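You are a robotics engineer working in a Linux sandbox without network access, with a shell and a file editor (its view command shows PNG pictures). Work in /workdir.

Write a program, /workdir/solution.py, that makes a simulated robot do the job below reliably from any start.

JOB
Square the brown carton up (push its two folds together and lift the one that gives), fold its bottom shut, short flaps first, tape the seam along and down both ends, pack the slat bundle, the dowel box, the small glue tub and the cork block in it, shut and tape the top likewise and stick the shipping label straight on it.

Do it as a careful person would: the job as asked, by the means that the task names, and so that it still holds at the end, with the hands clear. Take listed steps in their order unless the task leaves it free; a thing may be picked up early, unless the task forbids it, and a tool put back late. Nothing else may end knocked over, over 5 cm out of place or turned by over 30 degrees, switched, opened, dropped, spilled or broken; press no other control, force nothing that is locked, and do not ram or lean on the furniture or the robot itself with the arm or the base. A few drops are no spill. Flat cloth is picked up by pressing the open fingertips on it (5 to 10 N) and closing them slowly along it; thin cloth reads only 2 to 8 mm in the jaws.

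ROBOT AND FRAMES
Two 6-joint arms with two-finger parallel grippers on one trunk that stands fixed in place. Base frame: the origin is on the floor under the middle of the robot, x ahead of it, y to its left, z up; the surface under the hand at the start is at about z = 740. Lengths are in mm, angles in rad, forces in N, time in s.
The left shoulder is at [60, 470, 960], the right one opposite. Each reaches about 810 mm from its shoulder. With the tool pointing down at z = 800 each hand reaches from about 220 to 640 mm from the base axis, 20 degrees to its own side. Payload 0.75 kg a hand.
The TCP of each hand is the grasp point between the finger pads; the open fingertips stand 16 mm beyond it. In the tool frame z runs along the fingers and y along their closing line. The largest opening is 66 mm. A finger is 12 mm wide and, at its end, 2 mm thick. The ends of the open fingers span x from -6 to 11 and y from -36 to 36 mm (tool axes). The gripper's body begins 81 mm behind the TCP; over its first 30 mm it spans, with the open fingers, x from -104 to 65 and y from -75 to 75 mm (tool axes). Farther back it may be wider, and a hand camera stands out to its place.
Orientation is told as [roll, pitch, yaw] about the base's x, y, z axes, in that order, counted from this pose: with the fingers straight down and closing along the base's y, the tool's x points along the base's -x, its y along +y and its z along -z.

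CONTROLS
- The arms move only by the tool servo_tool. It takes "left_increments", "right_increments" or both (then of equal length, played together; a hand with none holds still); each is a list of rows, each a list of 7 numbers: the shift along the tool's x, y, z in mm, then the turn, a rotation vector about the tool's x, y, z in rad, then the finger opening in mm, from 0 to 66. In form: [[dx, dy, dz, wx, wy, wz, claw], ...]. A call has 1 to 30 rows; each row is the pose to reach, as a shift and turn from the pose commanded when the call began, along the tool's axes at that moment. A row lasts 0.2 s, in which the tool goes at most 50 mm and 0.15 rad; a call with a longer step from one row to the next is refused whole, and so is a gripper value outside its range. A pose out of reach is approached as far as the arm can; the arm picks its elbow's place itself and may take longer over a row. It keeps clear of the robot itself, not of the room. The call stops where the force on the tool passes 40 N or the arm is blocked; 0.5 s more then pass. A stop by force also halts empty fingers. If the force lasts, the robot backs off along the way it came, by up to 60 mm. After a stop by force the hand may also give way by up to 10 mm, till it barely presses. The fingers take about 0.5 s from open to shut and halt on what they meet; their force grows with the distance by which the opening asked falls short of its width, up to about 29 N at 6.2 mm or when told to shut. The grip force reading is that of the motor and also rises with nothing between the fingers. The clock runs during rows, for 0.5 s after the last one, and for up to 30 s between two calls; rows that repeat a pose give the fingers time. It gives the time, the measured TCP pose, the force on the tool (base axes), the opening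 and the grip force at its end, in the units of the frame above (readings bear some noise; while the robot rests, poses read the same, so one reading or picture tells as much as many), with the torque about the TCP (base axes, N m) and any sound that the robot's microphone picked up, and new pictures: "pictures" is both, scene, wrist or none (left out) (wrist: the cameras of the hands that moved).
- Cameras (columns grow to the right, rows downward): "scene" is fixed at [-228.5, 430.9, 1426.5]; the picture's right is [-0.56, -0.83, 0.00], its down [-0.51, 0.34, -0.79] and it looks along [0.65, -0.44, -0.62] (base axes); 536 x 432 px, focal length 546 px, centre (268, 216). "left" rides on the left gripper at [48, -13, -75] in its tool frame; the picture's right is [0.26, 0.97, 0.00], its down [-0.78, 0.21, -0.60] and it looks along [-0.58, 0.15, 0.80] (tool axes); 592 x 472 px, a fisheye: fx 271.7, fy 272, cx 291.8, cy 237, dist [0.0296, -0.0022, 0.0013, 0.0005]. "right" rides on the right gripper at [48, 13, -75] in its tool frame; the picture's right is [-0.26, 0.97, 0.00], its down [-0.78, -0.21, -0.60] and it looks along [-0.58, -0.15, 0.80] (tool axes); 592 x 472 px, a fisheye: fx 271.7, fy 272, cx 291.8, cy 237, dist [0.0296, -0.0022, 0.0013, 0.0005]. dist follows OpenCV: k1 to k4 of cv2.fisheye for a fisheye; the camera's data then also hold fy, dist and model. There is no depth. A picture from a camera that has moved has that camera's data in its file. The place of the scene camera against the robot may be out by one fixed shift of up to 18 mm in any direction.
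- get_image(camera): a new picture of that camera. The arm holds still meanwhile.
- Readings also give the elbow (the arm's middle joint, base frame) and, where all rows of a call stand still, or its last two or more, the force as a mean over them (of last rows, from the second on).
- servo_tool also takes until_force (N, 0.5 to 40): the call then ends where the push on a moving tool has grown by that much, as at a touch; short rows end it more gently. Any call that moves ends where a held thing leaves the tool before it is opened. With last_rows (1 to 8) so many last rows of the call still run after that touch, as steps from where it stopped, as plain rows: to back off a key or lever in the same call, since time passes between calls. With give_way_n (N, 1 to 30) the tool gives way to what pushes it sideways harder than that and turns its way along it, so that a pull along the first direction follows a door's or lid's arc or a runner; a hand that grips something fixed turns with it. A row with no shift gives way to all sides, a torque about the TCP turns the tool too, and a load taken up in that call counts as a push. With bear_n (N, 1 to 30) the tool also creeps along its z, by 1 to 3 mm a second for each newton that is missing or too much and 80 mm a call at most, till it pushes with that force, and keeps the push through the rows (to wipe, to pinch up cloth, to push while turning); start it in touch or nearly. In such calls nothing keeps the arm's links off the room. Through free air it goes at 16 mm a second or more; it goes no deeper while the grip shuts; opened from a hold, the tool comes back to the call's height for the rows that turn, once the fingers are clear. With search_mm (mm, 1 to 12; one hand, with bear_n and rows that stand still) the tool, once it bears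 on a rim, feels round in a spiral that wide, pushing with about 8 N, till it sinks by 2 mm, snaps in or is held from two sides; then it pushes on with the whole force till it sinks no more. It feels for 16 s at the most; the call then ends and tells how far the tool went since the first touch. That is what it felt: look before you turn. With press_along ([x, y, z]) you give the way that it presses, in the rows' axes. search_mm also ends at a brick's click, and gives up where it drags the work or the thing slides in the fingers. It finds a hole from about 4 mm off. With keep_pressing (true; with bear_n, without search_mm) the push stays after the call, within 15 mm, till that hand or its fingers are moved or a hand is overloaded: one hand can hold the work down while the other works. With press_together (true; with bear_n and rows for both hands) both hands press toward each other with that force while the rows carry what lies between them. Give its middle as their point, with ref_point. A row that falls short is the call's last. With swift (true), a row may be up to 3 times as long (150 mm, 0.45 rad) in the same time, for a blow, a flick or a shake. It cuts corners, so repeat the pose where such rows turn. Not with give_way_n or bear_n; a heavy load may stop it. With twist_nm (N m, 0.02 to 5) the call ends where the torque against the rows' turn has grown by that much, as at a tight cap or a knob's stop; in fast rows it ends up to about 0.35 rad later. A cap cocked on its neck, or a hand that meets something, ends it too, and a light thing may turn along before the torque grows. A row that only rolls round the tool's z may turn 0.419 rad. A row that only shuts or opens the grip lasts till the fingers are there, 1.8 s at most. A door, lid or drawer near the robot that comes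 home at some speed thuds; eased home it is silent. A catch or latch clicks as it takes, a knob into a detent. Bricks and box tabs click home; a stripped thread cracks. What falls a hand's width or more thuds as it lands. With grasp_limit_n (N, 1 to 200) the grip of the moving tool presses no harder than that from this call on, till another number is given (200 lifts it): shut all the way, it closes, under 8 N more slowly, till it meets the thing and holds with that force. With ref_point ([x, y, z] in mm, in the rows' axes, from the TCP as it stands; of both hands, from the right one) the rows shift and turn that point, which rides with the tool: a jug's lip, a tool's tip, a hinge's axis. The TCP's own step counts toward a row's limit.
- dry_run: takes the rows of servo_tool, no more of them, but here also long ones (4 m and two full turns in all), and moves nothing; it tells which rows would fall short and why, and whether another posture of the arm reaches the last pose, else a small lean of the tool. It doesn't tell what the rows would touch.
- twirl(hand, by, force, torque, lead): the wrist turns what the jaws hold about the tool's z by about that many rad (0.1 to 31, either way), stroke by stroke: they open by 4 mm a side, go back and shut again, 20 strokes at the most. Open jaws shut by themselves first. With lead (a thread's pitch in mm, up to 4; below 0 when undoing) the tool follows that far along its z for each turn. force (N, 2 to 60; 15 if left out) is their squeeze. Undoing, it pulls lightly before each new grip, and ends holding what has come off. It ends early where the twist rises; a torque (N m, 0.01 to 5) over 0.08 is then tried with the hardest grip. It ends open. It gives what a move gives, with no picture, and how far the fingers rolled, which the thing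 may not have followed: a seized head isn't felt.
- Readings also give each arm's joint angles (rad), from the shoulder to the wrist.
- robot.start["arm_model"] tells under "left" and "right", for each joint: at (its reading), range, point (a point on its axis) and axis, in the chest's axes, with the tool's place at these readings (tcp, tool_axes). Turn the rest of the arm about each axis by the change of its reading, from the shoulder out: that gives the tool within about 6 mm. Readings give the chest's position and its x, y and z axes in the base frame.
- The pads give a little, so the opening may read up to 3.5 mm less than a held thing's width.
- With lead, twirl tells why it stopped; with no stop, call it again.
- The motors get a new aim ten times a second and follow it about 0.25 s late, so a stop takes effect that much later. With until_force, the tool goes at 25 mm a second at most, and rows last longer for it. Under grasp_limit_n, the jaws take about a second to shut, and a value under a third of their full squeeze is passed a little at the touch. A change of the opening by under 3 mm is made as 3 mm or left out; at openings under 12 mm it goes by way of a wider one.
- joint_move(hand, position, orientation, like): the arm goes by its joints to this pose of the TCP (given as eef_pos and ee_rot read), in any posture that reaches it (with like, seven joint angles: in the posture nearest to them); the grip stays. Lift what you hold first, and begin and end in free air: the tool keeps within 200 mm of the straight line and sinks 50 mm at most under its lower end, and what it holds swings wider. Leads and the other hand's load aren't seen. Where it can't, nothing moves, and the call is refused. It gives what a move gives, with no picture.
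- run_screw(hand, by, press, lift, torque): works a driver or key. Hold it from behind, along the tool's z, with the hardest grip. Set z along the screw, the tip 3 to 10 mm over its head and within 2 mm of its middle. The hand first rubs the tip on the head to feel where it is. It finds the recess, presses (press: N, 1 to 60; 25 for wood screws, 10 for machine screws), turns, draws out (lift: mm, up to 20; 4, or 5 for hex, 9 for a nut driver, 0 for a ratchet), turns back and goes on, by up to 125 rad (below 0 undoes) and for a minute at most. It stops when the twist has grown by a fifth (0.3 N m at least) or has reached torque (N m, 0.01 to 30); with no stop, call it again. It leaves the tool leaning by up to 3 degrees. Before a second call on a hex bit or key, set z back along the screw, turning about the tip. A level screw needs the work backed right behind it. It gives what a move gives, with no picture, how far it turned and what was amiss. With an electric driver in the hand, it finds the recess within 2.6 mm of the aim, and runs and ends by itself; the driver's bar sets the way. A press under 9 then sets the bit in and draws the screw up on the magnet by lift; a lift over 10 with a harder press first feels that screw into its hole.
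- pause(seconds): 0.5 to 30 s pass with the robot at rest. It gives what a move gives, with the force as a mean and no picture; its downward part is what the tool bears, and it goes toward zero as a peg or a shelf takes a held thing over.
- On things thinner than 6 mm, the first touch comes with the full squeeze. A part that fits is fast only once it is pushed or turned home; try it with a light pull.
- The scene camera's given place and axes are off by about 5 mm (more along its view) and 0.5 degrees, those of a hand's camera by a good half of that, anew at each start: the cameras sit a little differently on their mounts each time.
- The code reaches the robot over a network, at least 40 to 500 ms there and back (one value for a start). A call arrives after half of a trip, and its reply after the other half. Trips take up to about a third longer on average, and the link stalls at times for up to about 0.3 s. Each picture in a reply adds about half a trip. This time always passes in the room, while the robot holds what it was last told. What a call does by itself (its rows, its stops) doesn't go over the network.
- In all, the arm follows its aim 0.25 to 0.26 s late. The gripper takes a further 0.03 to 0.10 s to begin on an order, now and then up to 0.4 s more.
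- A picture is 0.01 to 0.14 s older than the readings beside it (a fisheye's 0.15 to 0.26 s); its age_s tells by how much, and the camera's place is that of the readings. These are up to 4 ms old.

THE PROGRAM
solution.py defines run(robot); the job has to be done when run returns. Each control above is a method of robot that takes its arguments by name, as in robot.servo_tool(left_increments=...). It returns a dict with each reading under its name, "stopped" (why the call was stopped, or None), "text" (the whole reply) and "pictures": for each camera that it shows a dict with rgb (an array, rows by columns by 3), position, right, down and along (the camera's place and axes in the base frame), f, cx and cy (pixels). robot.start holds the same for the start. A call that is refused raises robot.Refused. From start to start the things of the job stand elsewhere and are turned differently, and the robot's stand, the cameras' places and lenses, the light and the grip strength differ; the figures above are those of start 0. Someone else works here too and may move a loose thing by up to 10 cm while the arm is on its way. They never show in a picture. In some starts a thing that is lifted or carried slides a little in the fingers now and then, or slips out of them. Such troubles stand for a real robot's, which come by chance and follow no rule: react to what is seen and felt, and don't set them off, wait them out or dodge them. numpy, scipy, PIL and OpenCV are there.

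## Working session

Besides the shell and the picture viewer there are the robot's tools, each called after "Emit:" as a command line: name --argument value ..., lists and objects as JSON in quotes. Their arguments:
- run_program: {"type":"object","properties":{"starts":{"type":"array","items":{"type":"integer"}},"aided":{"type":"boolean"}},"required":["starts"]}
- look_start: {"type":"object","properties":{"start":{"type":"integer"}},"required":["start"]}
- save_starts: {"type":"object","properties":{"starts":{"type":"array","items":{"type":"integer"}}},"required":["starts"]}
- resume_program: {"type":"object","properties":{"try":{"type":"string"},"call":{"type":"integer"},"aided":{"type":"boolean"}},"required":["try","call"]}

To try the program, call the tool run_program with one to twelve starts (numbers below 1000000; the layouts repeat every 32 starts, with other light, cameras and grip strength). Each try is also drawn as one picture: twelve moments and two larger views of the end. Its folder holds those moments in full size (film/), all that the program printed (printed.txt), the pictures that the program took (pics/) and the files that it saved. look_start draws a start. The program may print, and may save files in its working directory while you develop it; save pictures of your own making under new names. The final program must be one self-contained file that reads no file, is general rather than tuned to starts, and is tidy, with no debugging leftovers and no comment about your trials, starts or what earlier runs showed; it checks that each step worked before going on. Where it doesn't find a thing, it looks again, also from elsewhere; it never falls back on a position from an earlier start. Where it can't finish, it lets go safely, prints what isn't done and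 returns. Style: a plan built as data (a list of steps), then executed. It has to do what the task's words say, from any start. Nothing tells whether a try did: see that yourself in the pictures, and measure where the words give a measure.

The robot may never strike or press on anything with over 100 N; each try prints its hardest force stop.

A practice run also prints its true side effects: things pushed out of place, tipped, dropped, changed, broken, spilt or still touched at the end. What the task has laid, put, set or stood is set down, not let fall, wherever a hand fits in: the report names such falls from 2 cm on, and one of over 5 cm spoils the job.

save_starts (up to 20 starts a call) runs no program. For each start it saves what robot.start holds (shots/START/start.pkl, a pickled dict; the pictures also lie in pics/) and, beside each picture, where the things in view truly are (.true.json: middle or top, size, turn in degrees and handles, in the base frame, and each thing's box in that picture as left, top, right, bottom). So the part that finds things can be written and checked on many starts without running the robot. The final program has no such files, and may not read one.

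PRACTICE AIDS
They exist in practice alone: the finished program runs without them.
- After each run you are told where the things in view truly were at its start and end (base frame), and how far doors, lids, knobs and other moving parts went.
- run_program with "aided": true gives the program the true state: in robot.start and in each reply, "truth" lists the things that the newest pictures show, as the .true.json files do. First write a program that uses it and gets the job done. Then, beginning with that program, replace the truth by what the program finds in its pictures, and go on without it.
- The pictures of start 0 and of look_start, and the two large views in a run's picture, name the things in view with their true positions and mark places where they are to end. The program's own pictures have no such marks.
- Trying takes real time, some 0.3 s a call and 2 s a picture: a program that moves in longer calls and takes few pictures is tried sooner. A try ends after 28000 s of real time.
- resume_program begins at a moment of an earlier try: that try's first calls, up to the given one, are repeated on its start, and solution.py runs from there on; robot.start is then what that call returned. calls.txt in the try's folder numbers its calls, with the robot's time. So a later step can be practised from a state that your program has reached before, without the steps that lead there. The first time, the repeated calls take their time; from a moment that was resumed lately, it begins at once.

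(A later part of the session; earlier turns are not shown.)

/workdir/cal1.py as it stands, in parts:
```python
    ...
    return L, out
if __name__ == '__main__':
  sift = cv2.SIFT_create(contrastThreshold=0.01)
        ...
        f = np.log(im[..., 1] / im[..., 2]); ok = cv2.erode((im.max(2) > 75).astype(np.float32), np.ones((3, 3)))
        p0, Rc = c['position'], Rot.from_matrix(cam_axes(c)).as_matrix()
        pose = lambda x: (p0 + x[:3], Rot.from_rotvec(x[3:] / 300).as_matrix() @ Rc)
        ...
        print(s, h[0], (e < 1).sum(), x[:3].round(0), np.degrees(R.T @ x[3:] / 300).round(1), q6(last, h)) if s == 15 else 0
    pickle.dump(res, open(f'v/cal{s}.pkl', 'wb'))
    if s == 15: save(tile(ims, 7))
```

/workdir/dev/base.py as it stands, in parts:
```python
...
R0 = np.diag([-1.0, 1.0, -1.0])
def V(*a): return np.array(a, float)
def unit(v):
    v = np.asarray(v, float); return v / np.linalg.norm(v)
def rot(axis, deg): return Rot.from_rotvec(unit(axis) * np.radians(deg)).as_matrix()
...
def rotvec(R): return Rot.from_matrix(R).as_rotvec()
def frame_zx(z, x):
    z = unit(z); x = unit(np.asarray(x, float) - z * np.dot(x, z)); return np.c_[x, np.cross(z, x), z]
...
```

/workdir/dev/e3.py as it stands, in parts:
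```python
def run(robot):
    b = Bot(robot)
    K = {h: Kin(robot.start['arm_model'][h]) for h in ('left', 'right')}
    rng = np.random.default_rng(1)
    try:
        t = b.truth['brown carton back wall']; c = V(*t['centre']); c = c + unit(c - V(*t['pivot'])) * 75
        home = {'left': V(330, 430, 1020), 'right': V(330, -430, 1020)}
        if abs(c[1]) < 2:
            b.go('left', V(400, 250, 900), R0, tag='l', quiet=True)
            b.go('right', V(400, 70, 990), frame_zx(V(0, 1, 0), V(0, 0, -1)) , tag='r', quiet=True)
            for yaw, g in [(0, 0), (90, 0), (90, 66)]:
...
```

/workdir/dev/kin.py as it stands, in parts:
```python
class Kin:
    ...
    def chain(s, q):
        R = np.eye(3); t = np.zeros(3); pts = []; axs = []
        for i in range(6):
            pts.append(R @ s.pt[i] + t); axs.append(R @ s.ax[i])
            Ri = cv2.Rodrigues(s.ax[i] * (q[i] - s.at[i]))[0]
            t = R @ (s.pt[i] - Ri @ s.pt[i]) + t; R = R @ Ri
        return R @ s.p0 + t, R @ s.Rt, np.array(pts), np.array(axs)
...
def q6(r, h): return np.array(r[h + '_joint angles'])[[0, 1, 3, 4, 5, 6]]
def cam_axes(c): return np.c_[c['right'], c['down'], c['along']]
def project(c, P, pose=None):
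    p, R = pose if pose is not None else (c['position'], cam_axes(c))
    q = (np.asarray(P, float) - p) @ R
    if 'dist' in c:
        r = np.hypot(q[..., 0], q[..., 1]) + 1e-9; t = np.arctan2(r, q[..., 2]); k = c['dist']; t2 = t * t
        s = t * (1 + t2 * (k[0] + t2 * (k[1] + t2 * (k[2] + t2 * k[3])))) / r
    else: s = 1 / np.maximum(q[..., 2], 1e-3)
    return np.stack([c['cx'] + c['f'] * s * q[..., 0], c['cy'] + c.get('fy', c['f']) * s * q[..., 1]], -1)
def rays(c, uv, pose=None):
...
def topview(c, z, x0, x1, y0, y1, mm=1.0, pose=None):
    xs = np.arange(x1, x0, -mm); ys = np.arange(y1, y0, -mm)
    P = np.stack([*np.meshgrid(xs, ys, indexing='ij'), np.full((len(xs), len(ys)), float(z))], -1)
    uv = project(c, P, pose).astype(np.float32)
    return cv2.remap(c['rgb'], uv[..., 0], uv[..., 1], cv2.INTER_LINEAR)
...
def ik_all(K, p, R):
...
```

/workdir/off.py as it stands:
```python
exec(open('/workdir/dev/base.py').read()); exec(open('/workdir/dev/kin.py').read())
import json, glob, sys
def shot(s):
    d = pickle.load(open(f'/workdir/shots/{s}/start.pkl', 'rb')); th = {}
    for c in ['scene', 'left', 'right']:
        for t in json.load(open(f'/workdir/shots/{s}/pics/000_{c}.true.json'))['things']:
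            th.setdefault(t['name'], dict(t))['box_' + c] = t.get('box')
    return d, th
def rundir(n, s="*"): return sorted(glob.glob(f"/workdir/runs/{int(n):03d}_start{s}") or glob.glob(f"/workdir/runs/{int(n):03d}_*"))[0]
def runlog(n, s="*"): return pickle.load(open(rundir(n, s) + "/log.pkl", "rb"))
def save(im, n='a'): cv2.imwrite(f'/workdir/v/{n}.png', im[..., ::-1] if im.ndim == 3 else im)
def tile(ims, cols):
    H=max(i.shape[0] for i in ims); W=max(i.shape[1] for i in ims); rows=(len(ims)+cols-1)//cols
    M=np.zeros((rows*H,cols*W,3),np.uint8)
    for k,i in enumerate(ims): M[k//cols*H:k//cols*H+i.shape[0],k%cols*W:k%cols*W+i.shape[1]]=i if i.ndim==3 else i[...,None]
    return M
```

```bash
cd /workdir; cat > cal2.py <<'EOF'
from off import *
import scipy.sparse as sp, scipy.sparse.linalg as spl
def tracks(cams, poses, gate=0.035):
    sift = cv2.SIFT_create(contrastThreshold=0.015); F = []
    for c, ps in zip(cams, poses):
        g = cv2.cvtColor(c['rgb'], cv2.COLOR_RGB2GRAY)
        dark = cv2.morphologyEx((cv2.GaussianBlur(c['rgb'], (0, 0), 1).max(2) < 70).astype(np.uint8), cv2.MORPH_OPEN, np.ones((7, 7)))
        kp, d = sift.detectAndCompute(g, 1 - cv2.dilate(dark, np.ones((13, 13))))
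        d = np.sqrt(d / d.sum(1, keepdims=True)); uv = np.array([k.pt for k in kp]) - .25 + .5; sz = np.array([k.size for k in kp]); k = sz < 9
        F.append((uv[k], d[k], rays(c, uv[k], ps)))
    par = {}
    def find(a):
        while par.setdefault(a, a) != a: a = par[a]
        return a
    for i in range(len(F)):
        for j in range(i):
            S = F[i][1] @ F[j][1].T; a = S.argmax(1); bb = S.argmax(0); s2 = np.partition(S, -2, axis=1)[:, -2]; s1 = S.max(1)
            k = np.where((bb[a] == np.arange(len(a))) & (np.sqrt(np.maximum(2 - 2 * s1, 0)) < .72 * np.sqrt(2 - 2 * s2)) & (s1 > .93))[0]
            t = unit(poses[i][0] - poses[j][0]); n = np.cross(t, F[i][2][k]); n /= np.linalg.norm(n, axis=1)[:, None]
            for m in k[abs((n * F[j][2][a[k]]).sum(1)) < gate]: par[find((i, m))] = find((j, a[m]))
    T = {}
    for a in list(par): T.setdefault(find(a), []).append(a)
    obs = []; pts = []
    for t in T.values():
        if len(t) < 3: continue
        A = np.zeros((3, 3)); B = np.zeros(3)
        for i, m in t: v = F[i][2][m]; M = np.eye(3) - np.outer(v, v); A += M; B += M @ poses[i][0]
        if np.linalg.eigvalsh(A)[0] < .01: continue
        P = np.linalg.solve(A, B)
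        t = [(i, m) for i, m in t if unit(P - poses[i][0]) @ F[i][2][m] > np.cos(.05)]
        if len(t) < 3: continue
        obs += [(i, len(pts), *F[i][0][m]) for i, m in t]; pts.append(P)
    return np.array(obs), np.array(pts)
def ba(cams, poses, obs, pts, prior):
    n = len(cams); I = obs[:, 0].astype(int); J = obs[:, 1].astype(int); poses = list(poses)
    for it in range(25):
        sc = max(.4, 5 * .75 ** it); r = np.zeros((len(obs), 2)); A = np.zeros((len(obs), 2, 6))
        for i in range(n):
            k = I == i; P = pts[J[k]]; u = project(cams[i], P, poses[i]); r[k] = u - obs[k, 2:]
            D = np.stack([(project(cams[i], P + e * .01, poses[i]) - u) * 100 for e in np.eye(3)], -1)
            A[k, :, :3] = -D; A[k, :, 3:] = np.cross(D, (P - poses[i][0])[:, None]) / 300
        w = 1 / np.sqrt(1 + (r ** 2).sum(1) / sc ** 2) / .4
        rows = np.repeat(np.arange(2 * len(obs)), 9); cols = np.repeat(np.c_[I[:, None] * 6 + np.arange(6), 6 * n + J[:, None] * 3 + np.arange(3)], 2, 0).ravel()
        M = sp.csr_matrix(((np.concatenate([A, -A[..., :3]], -1) * w[:, None, None]).ravel(), (rows, cols)), shape=(2 * len(obs), 6 * n + 3 * len(pts)))
        pw = np.r_[np.tile([1 / 20] * 3 + [1 / 50] * 3, n), np.full(3 * len(pts), 1e-3)] ** 2
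        x = np.r_[np.concatenate([np.r_[poses[i][0] - prior[i][0], 300 * rotvec(poses[i][1] @ prior[i][1].T)] for i in range(n)]), np.zeros(3 * len(pts))]
        d = spl.spsolve((M.T @ M + sp.diags(pw)).tocsc(), -M.T @ (r * w[:, None]).ravel() - pw * x)
        poses = [(poses[i][0] + d[6 * i:6 * i + 3], Rot.from_rotvec(d[6 * i + 3:6 * i + 6] / 300).as_matrix() @ poses[i][1]) for i in range(n)]
        pts = pts + d[6 * n:].reshape(-1, 3)
    e = np.linalg.norm(r, axis=1); print('obs', len(obs), 'pts', len(pts), 'median', np.median(e), 'per view', np.bincount(I[e < 1]).min())
    return poses, pts
if __name__ == '__main__':
  for s in (15, 24):
    res = pickle.load(open(f'v/cal{s}.pkl', 'rb')); cams = [r[1] for r in res]; poses = [r[3] for r in res]
    obs, pts = tracks(cams, poses); p2, pts = ba(cams, poses, obs, pts, poses)
    obs, pts = tracks(cams, p2, .006); p2, pts = ba(cams, p2, obs, pts, poses)
    pickle.dump(([(r[0], r[1], r[2], p) for r, p in zip(res, p2)], pts), open(f'v/ba{s}.pkl', 'wb'))
EOF
time python3 cal2.py
cat > cal3.py <<'EOF'
from off import *
from scipy.optimize import least_squares
def grav(K, q):
    p, R, pts, axs = K.chain(q)
    ms = [(1, .8, (pts[1] + pts[2]) / 2 + (pts[2] - pts[1]) * .2), (2, .32, pts[2] + (pts[3] - pts[2]) * .55), (3, .41, (pts[3] + pts[4]) / 2), (4, .12, (pts[4] + pts[5]) / 2), (5, .6, p + R @ V(-12, 0, -105))]
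    return np.array([sum(axs[i] @ np.cross(c - pts[i], V(0, 0, -9.81 * m)) for k, m, c in ms if k >= i) / 1000 for i in range(6)])
if __name__ == '__main__':
  ims = []
  for s in (15, 24):
    res, pts = pickle.load(open(f'v/ba{s}.pkl', 'rb')); d, th = shot(s); K = {h: Kin(d['arm_model'][h]) for h in ('left', 'right')}
    D = []
    for h, c, last, (pc, Rc) in res:
        q = q6(last, h); p0, Rc0 = c['position'], Rot.from_matrix(cam_axes(c)).as_matrix(); _, R, P, A = K[h].chain(q)
        J = np.r_[np.cross(A, p0 - P).T, 300 * A.T] * np.pi / 180
        G = np.zeros((6, 7)); G[:3, :3] = np.eye(3); G[:3, 3:6] = np.cross(np.eye(3), p0 - V(433, 0, 750)).T / 300; G[3:, 3:6] = np.eye(3); G[:3, 6] = (p0 - V(433, 0, 750)) / 300
        M = np.zeros((6, 6)); M[:3, :3] = R; M[3:, 3:] = R
        D.append((h, q, J, G, M, np.r_[pc - p0, 300 * rotvec(Rc @ Rc0.T)], grav(K[h], q)))
    def dq(x, h, t):
        y = x[7:37] if h == 'left' else x[37:]
        return y[:6] + y[6:12] * np.tanh(t / (.03 * np.exp(y[24:30]))) + y[12:18] * t, y[18:24]
    def fun(x):
        o = []
        for h, q, J, G, M, e, t in D: a, m = dq(x, h, t); o.append(J @ a + G @ x[:7] + M @ m - e)
        return np.r_[np.concatenate(o), x / 5]
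    x = least_squares(fun, np.zeros(67), loss='soft_l1').x
    print(s, 'gauge', x[:7], 'rms', fun(x)[:-67].reshape(-1, 6).std(0)); print(x[7:].reshape(-1, 6))
    for hh in K:
        Q = np.array([np.r_[np.linalg.solve(J.T @ J + .05 * np.eye(6), J.T @ (e - G @ x[:7] - M @ dq(x, h, t)[1])), t, q] for h, q, J, G, M, e, t in D if h == hh])
        for i in range(6):
            im = np.full((230, 300, 3), 255, np.uint8); im[:, 0] = im[0] = 0; xx = Q[:, 6 + i] if i else Q[:, 12]; sc = 50 if i < 3 else 20
            for k in range(-5, 6): 
                if 0 <= 115 - k * sc < 230: im[115 - k * sc] = 200 if k else 100
            for a, b in zip(xx, Q[:, i]): cv2.circle(im, (int(10 + 280 * (a - xx.min()) / np.ptp(xx)), int(115 - b * sc)), 3, (200, 0, 0), -1)
            cv2.putText(im, f'{s}{hh[0]} j{i} {xx.min():.2f}..{xx.max():.2f}', (3, 14), 0, .45, (0, 0, 0)); ims.append(im)
  save(tile(ims, 6))
EOF
rm v/a.png; python3 cal3.py
```

```text
obs 8584 pts 1164 median 0.29835923580894497 per view 26
obs 9376 pts 1217 median 0.28261314007881405 per view 31
obs 8518 pts 1148 median 0.28471336821039617 per view 3
obs 9441 pts 1215 median 0.27136161488190685 per view 7
15 gauge [-0.54  3.53  0.35 -0.45  0.79  2.25 -0.78] rms [0.54 0.79 0.64 0.34 0.4  0.3 ]
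[[ 1.18  0.38 -0.41 -1.69 -1.16 -2.65]
 [ 0.    0.38 -0.41 -0.01  0.03 -0.03]
 [-0.   -0.01 -0.04  0.32  0.04  0.93]
 [-3.94  1.23  2.35 -0.75  0.88  0.61]
 [ 0.    0.    0.   -0.21 -0.07 -0.23]
 [ 0.48  0.49 -0.05 -3.28  1.    3.65]
 [ 0.    0.49 -0.05  0.02  0.02  0.04]
 [ 0.   -0.03 -0.15  0.12  0.    0.08]
 [-1.42  0.85 -3.59 -0.96 -0.54  0.42]
 [ 0.    0.    0.   -0.17  0.22  0.13]]
24 gauge [ 2.1   1.42 -5.04 -3.66  4.58  0.02  0.12] rms [2.65 0.78 1.86 0.3  3.11 0.27]
[[-0.21 -0.08 -0.01  2.38 -0.4  -2.23]
 [ 0.   -0.08 -0.01 -0.03 -0.05 -0.03]
 [ 0.    0.02 -0.05 -0.43  0.   -0.15]
 [-0.52  0.24 -0.25  0.24 -0.89  0.22]
 [-0.   -0.   -0.   -0.62  0.3   0.22]
 [ 0.26 -0.13  0.07 -2.26  1.65  2.91]
 [-0.   -0.13  0.07 -0.01  0.01  0.06]
 [-0.    0.    0.03  0.31  0.22  0.22]
 [ 2.24 -1.25 -0.82  0.01  0.47  0.7 ]
 [-0.    0.   -0.    0.01 -0.13  0.45]]
real	1m5.311s
user	1m11.802s
sys	0m4.767s
```

View /workdir/v/a.png

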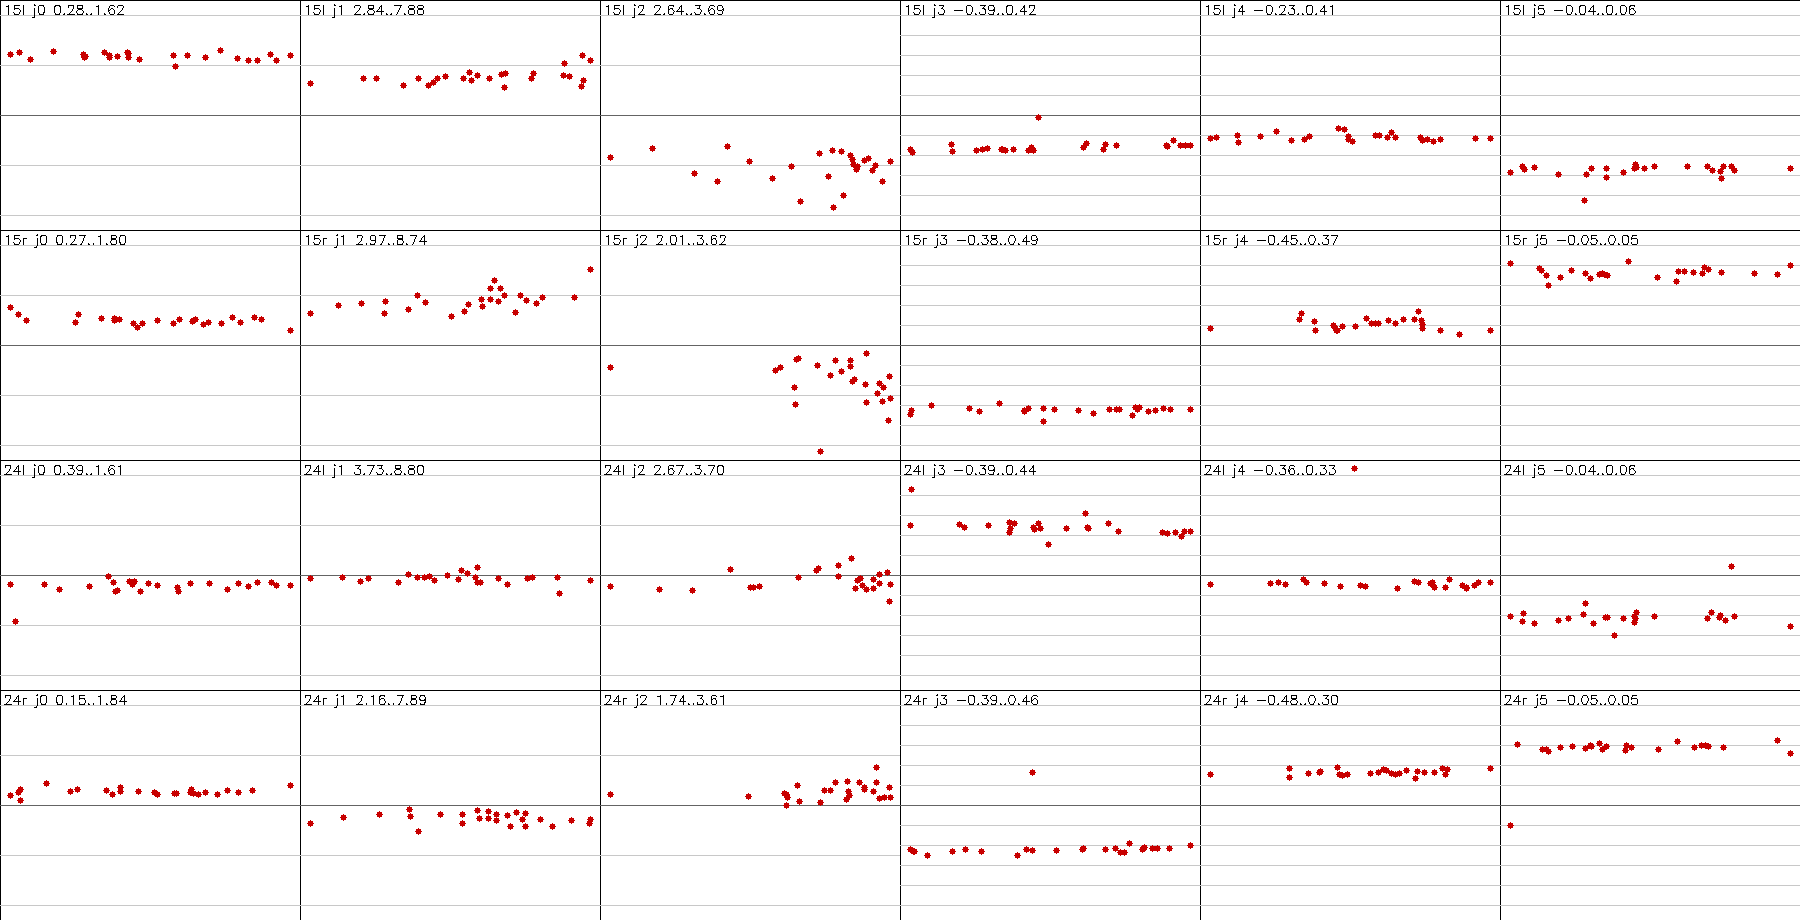

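```bash
cd /workdir
rm -f v/a.png; python3 -c "
from off import *
for s in (15,24):
    res,pts=pickle.load(open(f'v/ba{s}.pkl','rb'))
    k=(pts[:,0]>660)&(pts[:,0]<950)&(pts[:,2]>780)&(abs(pts[:,1])<400); P=pts[k]
    print(np.percentile(P,[1,50,99],axis=0)); print(np.linalg.svd(P-P.mean(0))[2][2])
ims=[]
for s in range(32):
    d,th=shot(s)
    im=topview(d['pictures']['scene'],742,150,900,-650,650,4).copy()
    for x in (200,300,400,500,600,700,800): im[(900-x)//4,::5]=(0,255,0)
    for y in range(-600,650,200): im[::5,(650-y)//4]=(0,255,0)
    cv2.putText(im,str(s),(3,180),0,.6,(255,255,0),2); ims.append(im)
save(tile(ims,6))
"
```

```text
[[ 726.03 -180.54  787.36]
 [ 788.82   30.13  887.77]
 [ 852.61  208.13  997.55]]
[ 0.86 -0.01 -0.5 ]
[[ 722.94 -249.01  787.23]
 [ 786.29  -34.26  883.88]
 [ 849.35  149.17  993.29]]
[ 0.86 -0.02 -0.52]
```

View /workdir/v/a.png

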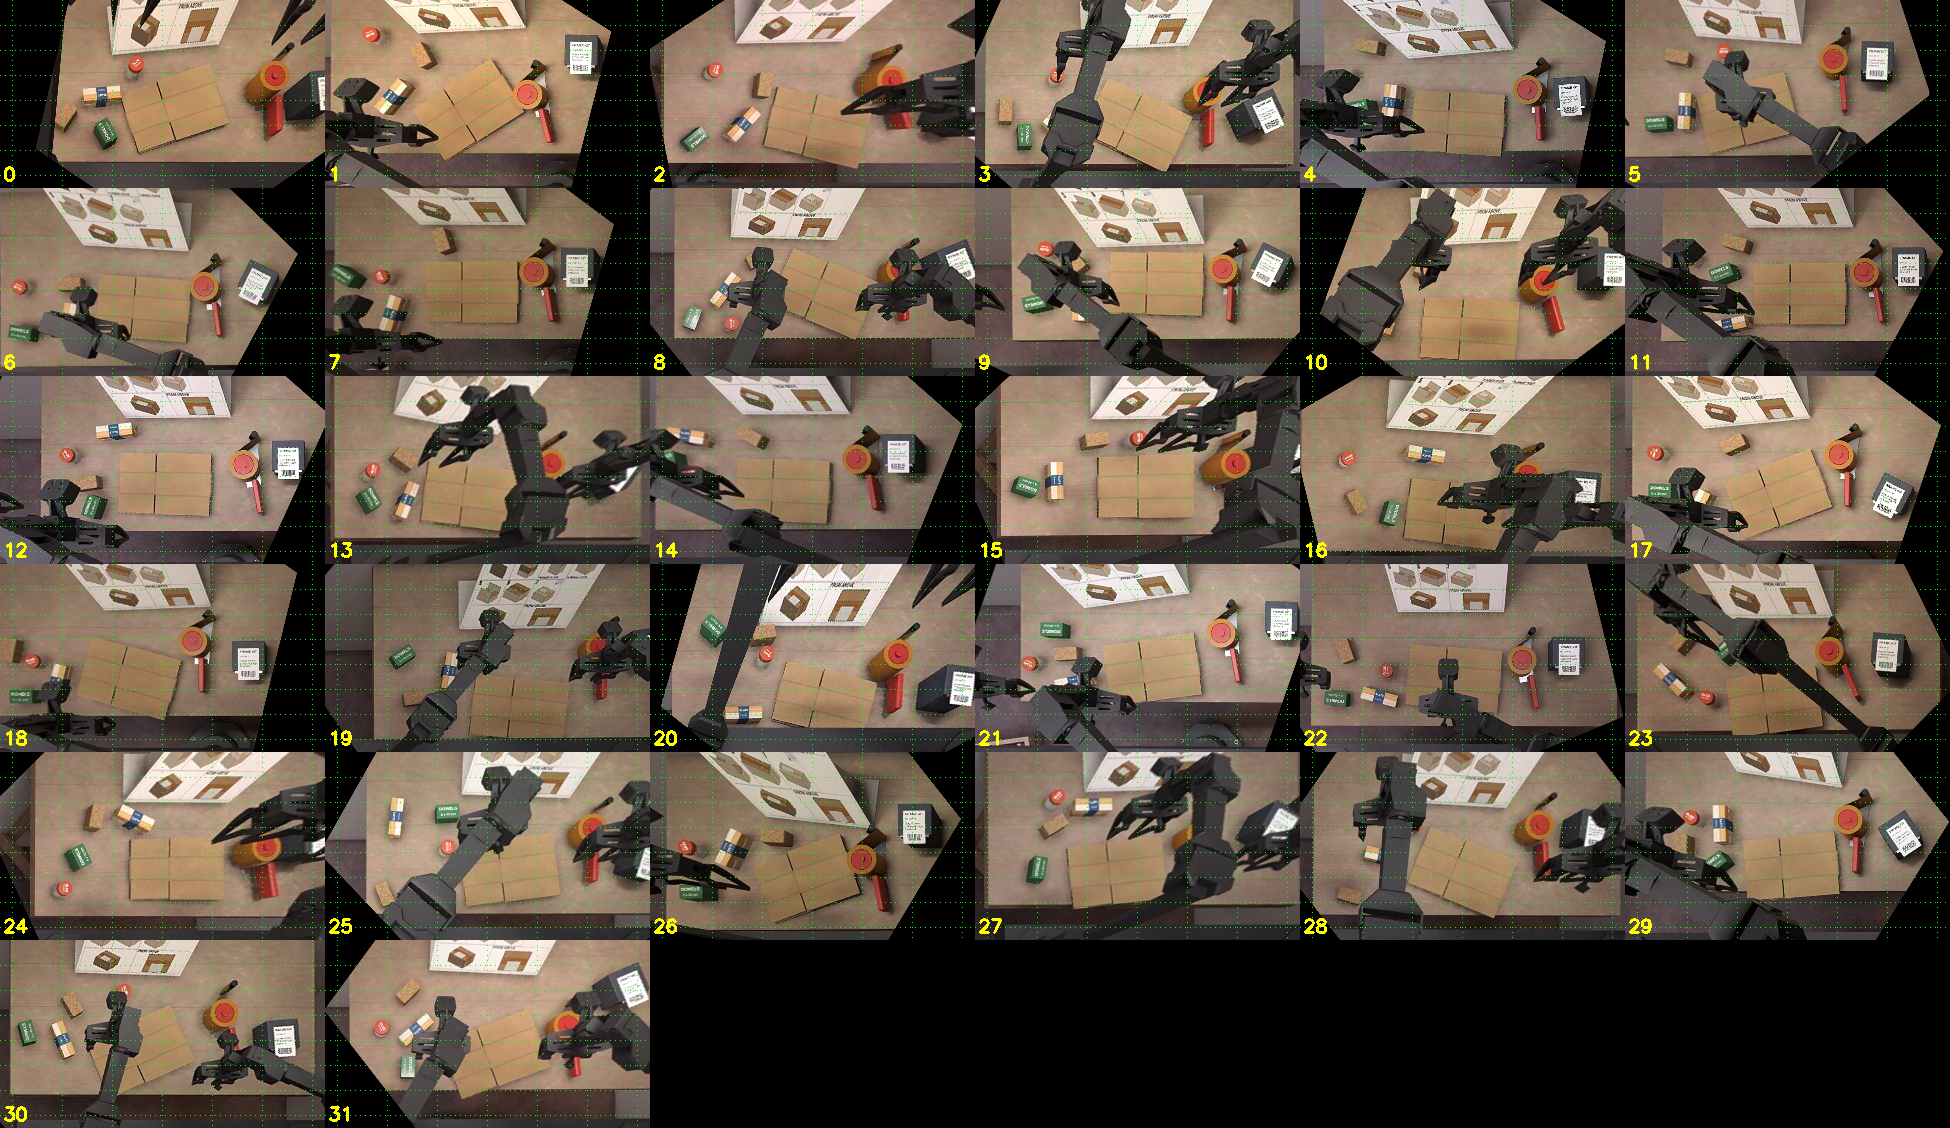

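```bash
cd /workdir; cat > design.py <<'EOF'
from off import *
res, pts = pickle.load(open('v/ba15.pkl', 'rb')); d, th = shot(15); K = {h: Kin(d['arm_model'][h]) for h in ('left', 'right')}
rng = np.random.default_rng(0)
pts = pts[(pts[:, 0] > 250) & (pts[:, 0] < 900) & (pts[:, 2] > 730) & (abs(pts[:, 1]) < 600)]; pts = pts[rng.choice(len(pts), 120, replace=False)]
N = 24 + 3 * len(pts)
def pose(s, c):
    eye = V(c[0], s * c[1], c[2]); at = V(c[3], s * c[4], c[5])
    R = frame_zx(at - eye, V(0, 0, -1)) @ rot(Z, s * c[6]) @ rot(Y, 15)
    return eye - R @ V(48, -13 * s, -75), R, eye
def info(c):
    H = np.zeros((N, N)); qs = []
    for k, (h, s) in enumerate((('left', 1), ('right', -1))):
        p, R, eye = pose(s, c)
        q = [q for q in ik_all(K[h], p, R) if abs(q[5]) < 2.7 and abs(q[3]) < 1.7 and .5 < q[2] < 2.6 and -1.2 < q[4] < 2 and abs(q[4]) > .3]
        if not q or p[2] < 900 or p[0] > 590 or s * p[1] < 130 or s*eye[1] < 150: return None
        q = q[0]; qs.append(q); _, _, P, A = K[h].chain(q)
        for j, pt in enumerate(pts):
            v = R.T @ (pt - eye); r = np.linalg.norm(v); ax = np.degrees(np.arctan2(v[0], v[2])); ay = np.degrees(np.arcsin(v[1] / r))
            if not (-35 < ax < 10 and abs(ay) < 45 and r < 650): continue
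            u = unit(pt - eye); B = np.linalg.svd(u[None])[2][1:] * 272 / r / .5
            J = np.zeros((2, N)); J[:, 24 + 3 * j:27 + 3 * j] = B; J[:, 12 * k:12 * k + 6] = -B @ np.cross(A, pt - P).T * np.pi / 180
            J[:, 12 * k + 6:12 * k + 9] = -B @ R; J[:, 12 * k + 9:12 * k + 12] = -B @ np.cross(R.T, pt - eye).T * np.pi / 180
            i = np.nonzero(J.any(0))[0]; H[np.ix_(i, i)] += J[:, i].T @ J[:, i]
    return H.astype(np.float32), qs[0]
C = []
while len(C) < 260:
    c = np.round([rng.uniform(200, 620), rng.uniform(150, 620), rng.uniform(950, 1350), rng.uniform(500, 800), rng.uniform(-50, 300), 820, rng.uniform(-170, 170)], -1)
    o = info(c)
    if o: C.append((c, *o))
H = np.diag(np.r_[np.tile([1, 1, 1, .1, .3, .1, .25, .25, .25, 16, 16, 16], 2), np.full(N - 24, 1e-4)])
T = []
for k, (h, s) in enumerate((('left', 1), ('right', -1))):
    for p, R in [(V(430, s * 100, 760), R0), (V(430, 0, 900), frame_zx(V(0, -s, -.3), V(0, 0, -1))), (V(600, s * 400, 760), R0), (V(400, 0, 1000), frame_zx(V(1, 0, -.1), V(0, 0, -1)))]:
        _, _, P, A = K[h].chain(ik_all(K[h], p, R)[0]); J = np.zeros((3, N)); J[:, 12 * k:12 * k + 6] = np.cross(A, p - P).T * np.pi / 180; T.append(J)
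T = np.vstack(T); score = lambda H: np.sqrt(np.mean(np.sum(T.T * np.linalg.solve(H, T.T), 0)) * 3)
for n in range(9):
    sc = [score(H + c[1]) for c in C]; i = int(np.argmin(sc)); H = H + C[i][1]; print(list(map(int, C[i][0])), C[i][2], round(sc[i], 2)); C.pop(i)
EOF
time python3 design.py
```

```text
[340, 160, 1150, 760, -20, 820, -30] [ 0.77 -0.03  1.59 -0.14  0.86  0.88] 11.5
[560, 420, 1000, 630, -30, 820, 160] [-0.15  0.61  1.68  1.53  1.42  1.19] 3.13
[500, 410, 980, 750, 100, 820, -40] [-0.09  0.41  1.66  1.17  1.   -1.04] 1.73
[300, 460, 990, 690, 150, 820, -50] [-0.44 -0.15  2.46  1.33  1.08 -1.23] 0.93
[370, 210, 980, 640, 0, 820, -80] [ 0.45  0.17  2.22 -1.01 -0.53  2.23] 0.52
[250, 190, 1160, 550, 230, 820, -160] [ 1.37 -0.2   2.03 -1.02  1.28 -1.73] 0.4
[560, 490, 1010, 530, 10, 820, -30] [-0.17  0.84  0.76  0.93  1.87 -1.22] 0.33
[440, 200, 1050, 740, 80, 820, 150] [ 0.83  0.22  1.98  1.29 -0.57  2.6 ] 0.28
[310, 590, 960, 560, 30, 820, 80] [-0.91  0.01  2.54  1.24  1.47  2.26] 0.25
real	0m6.935s
user	0m6.221s
sys	0m0.827s
```

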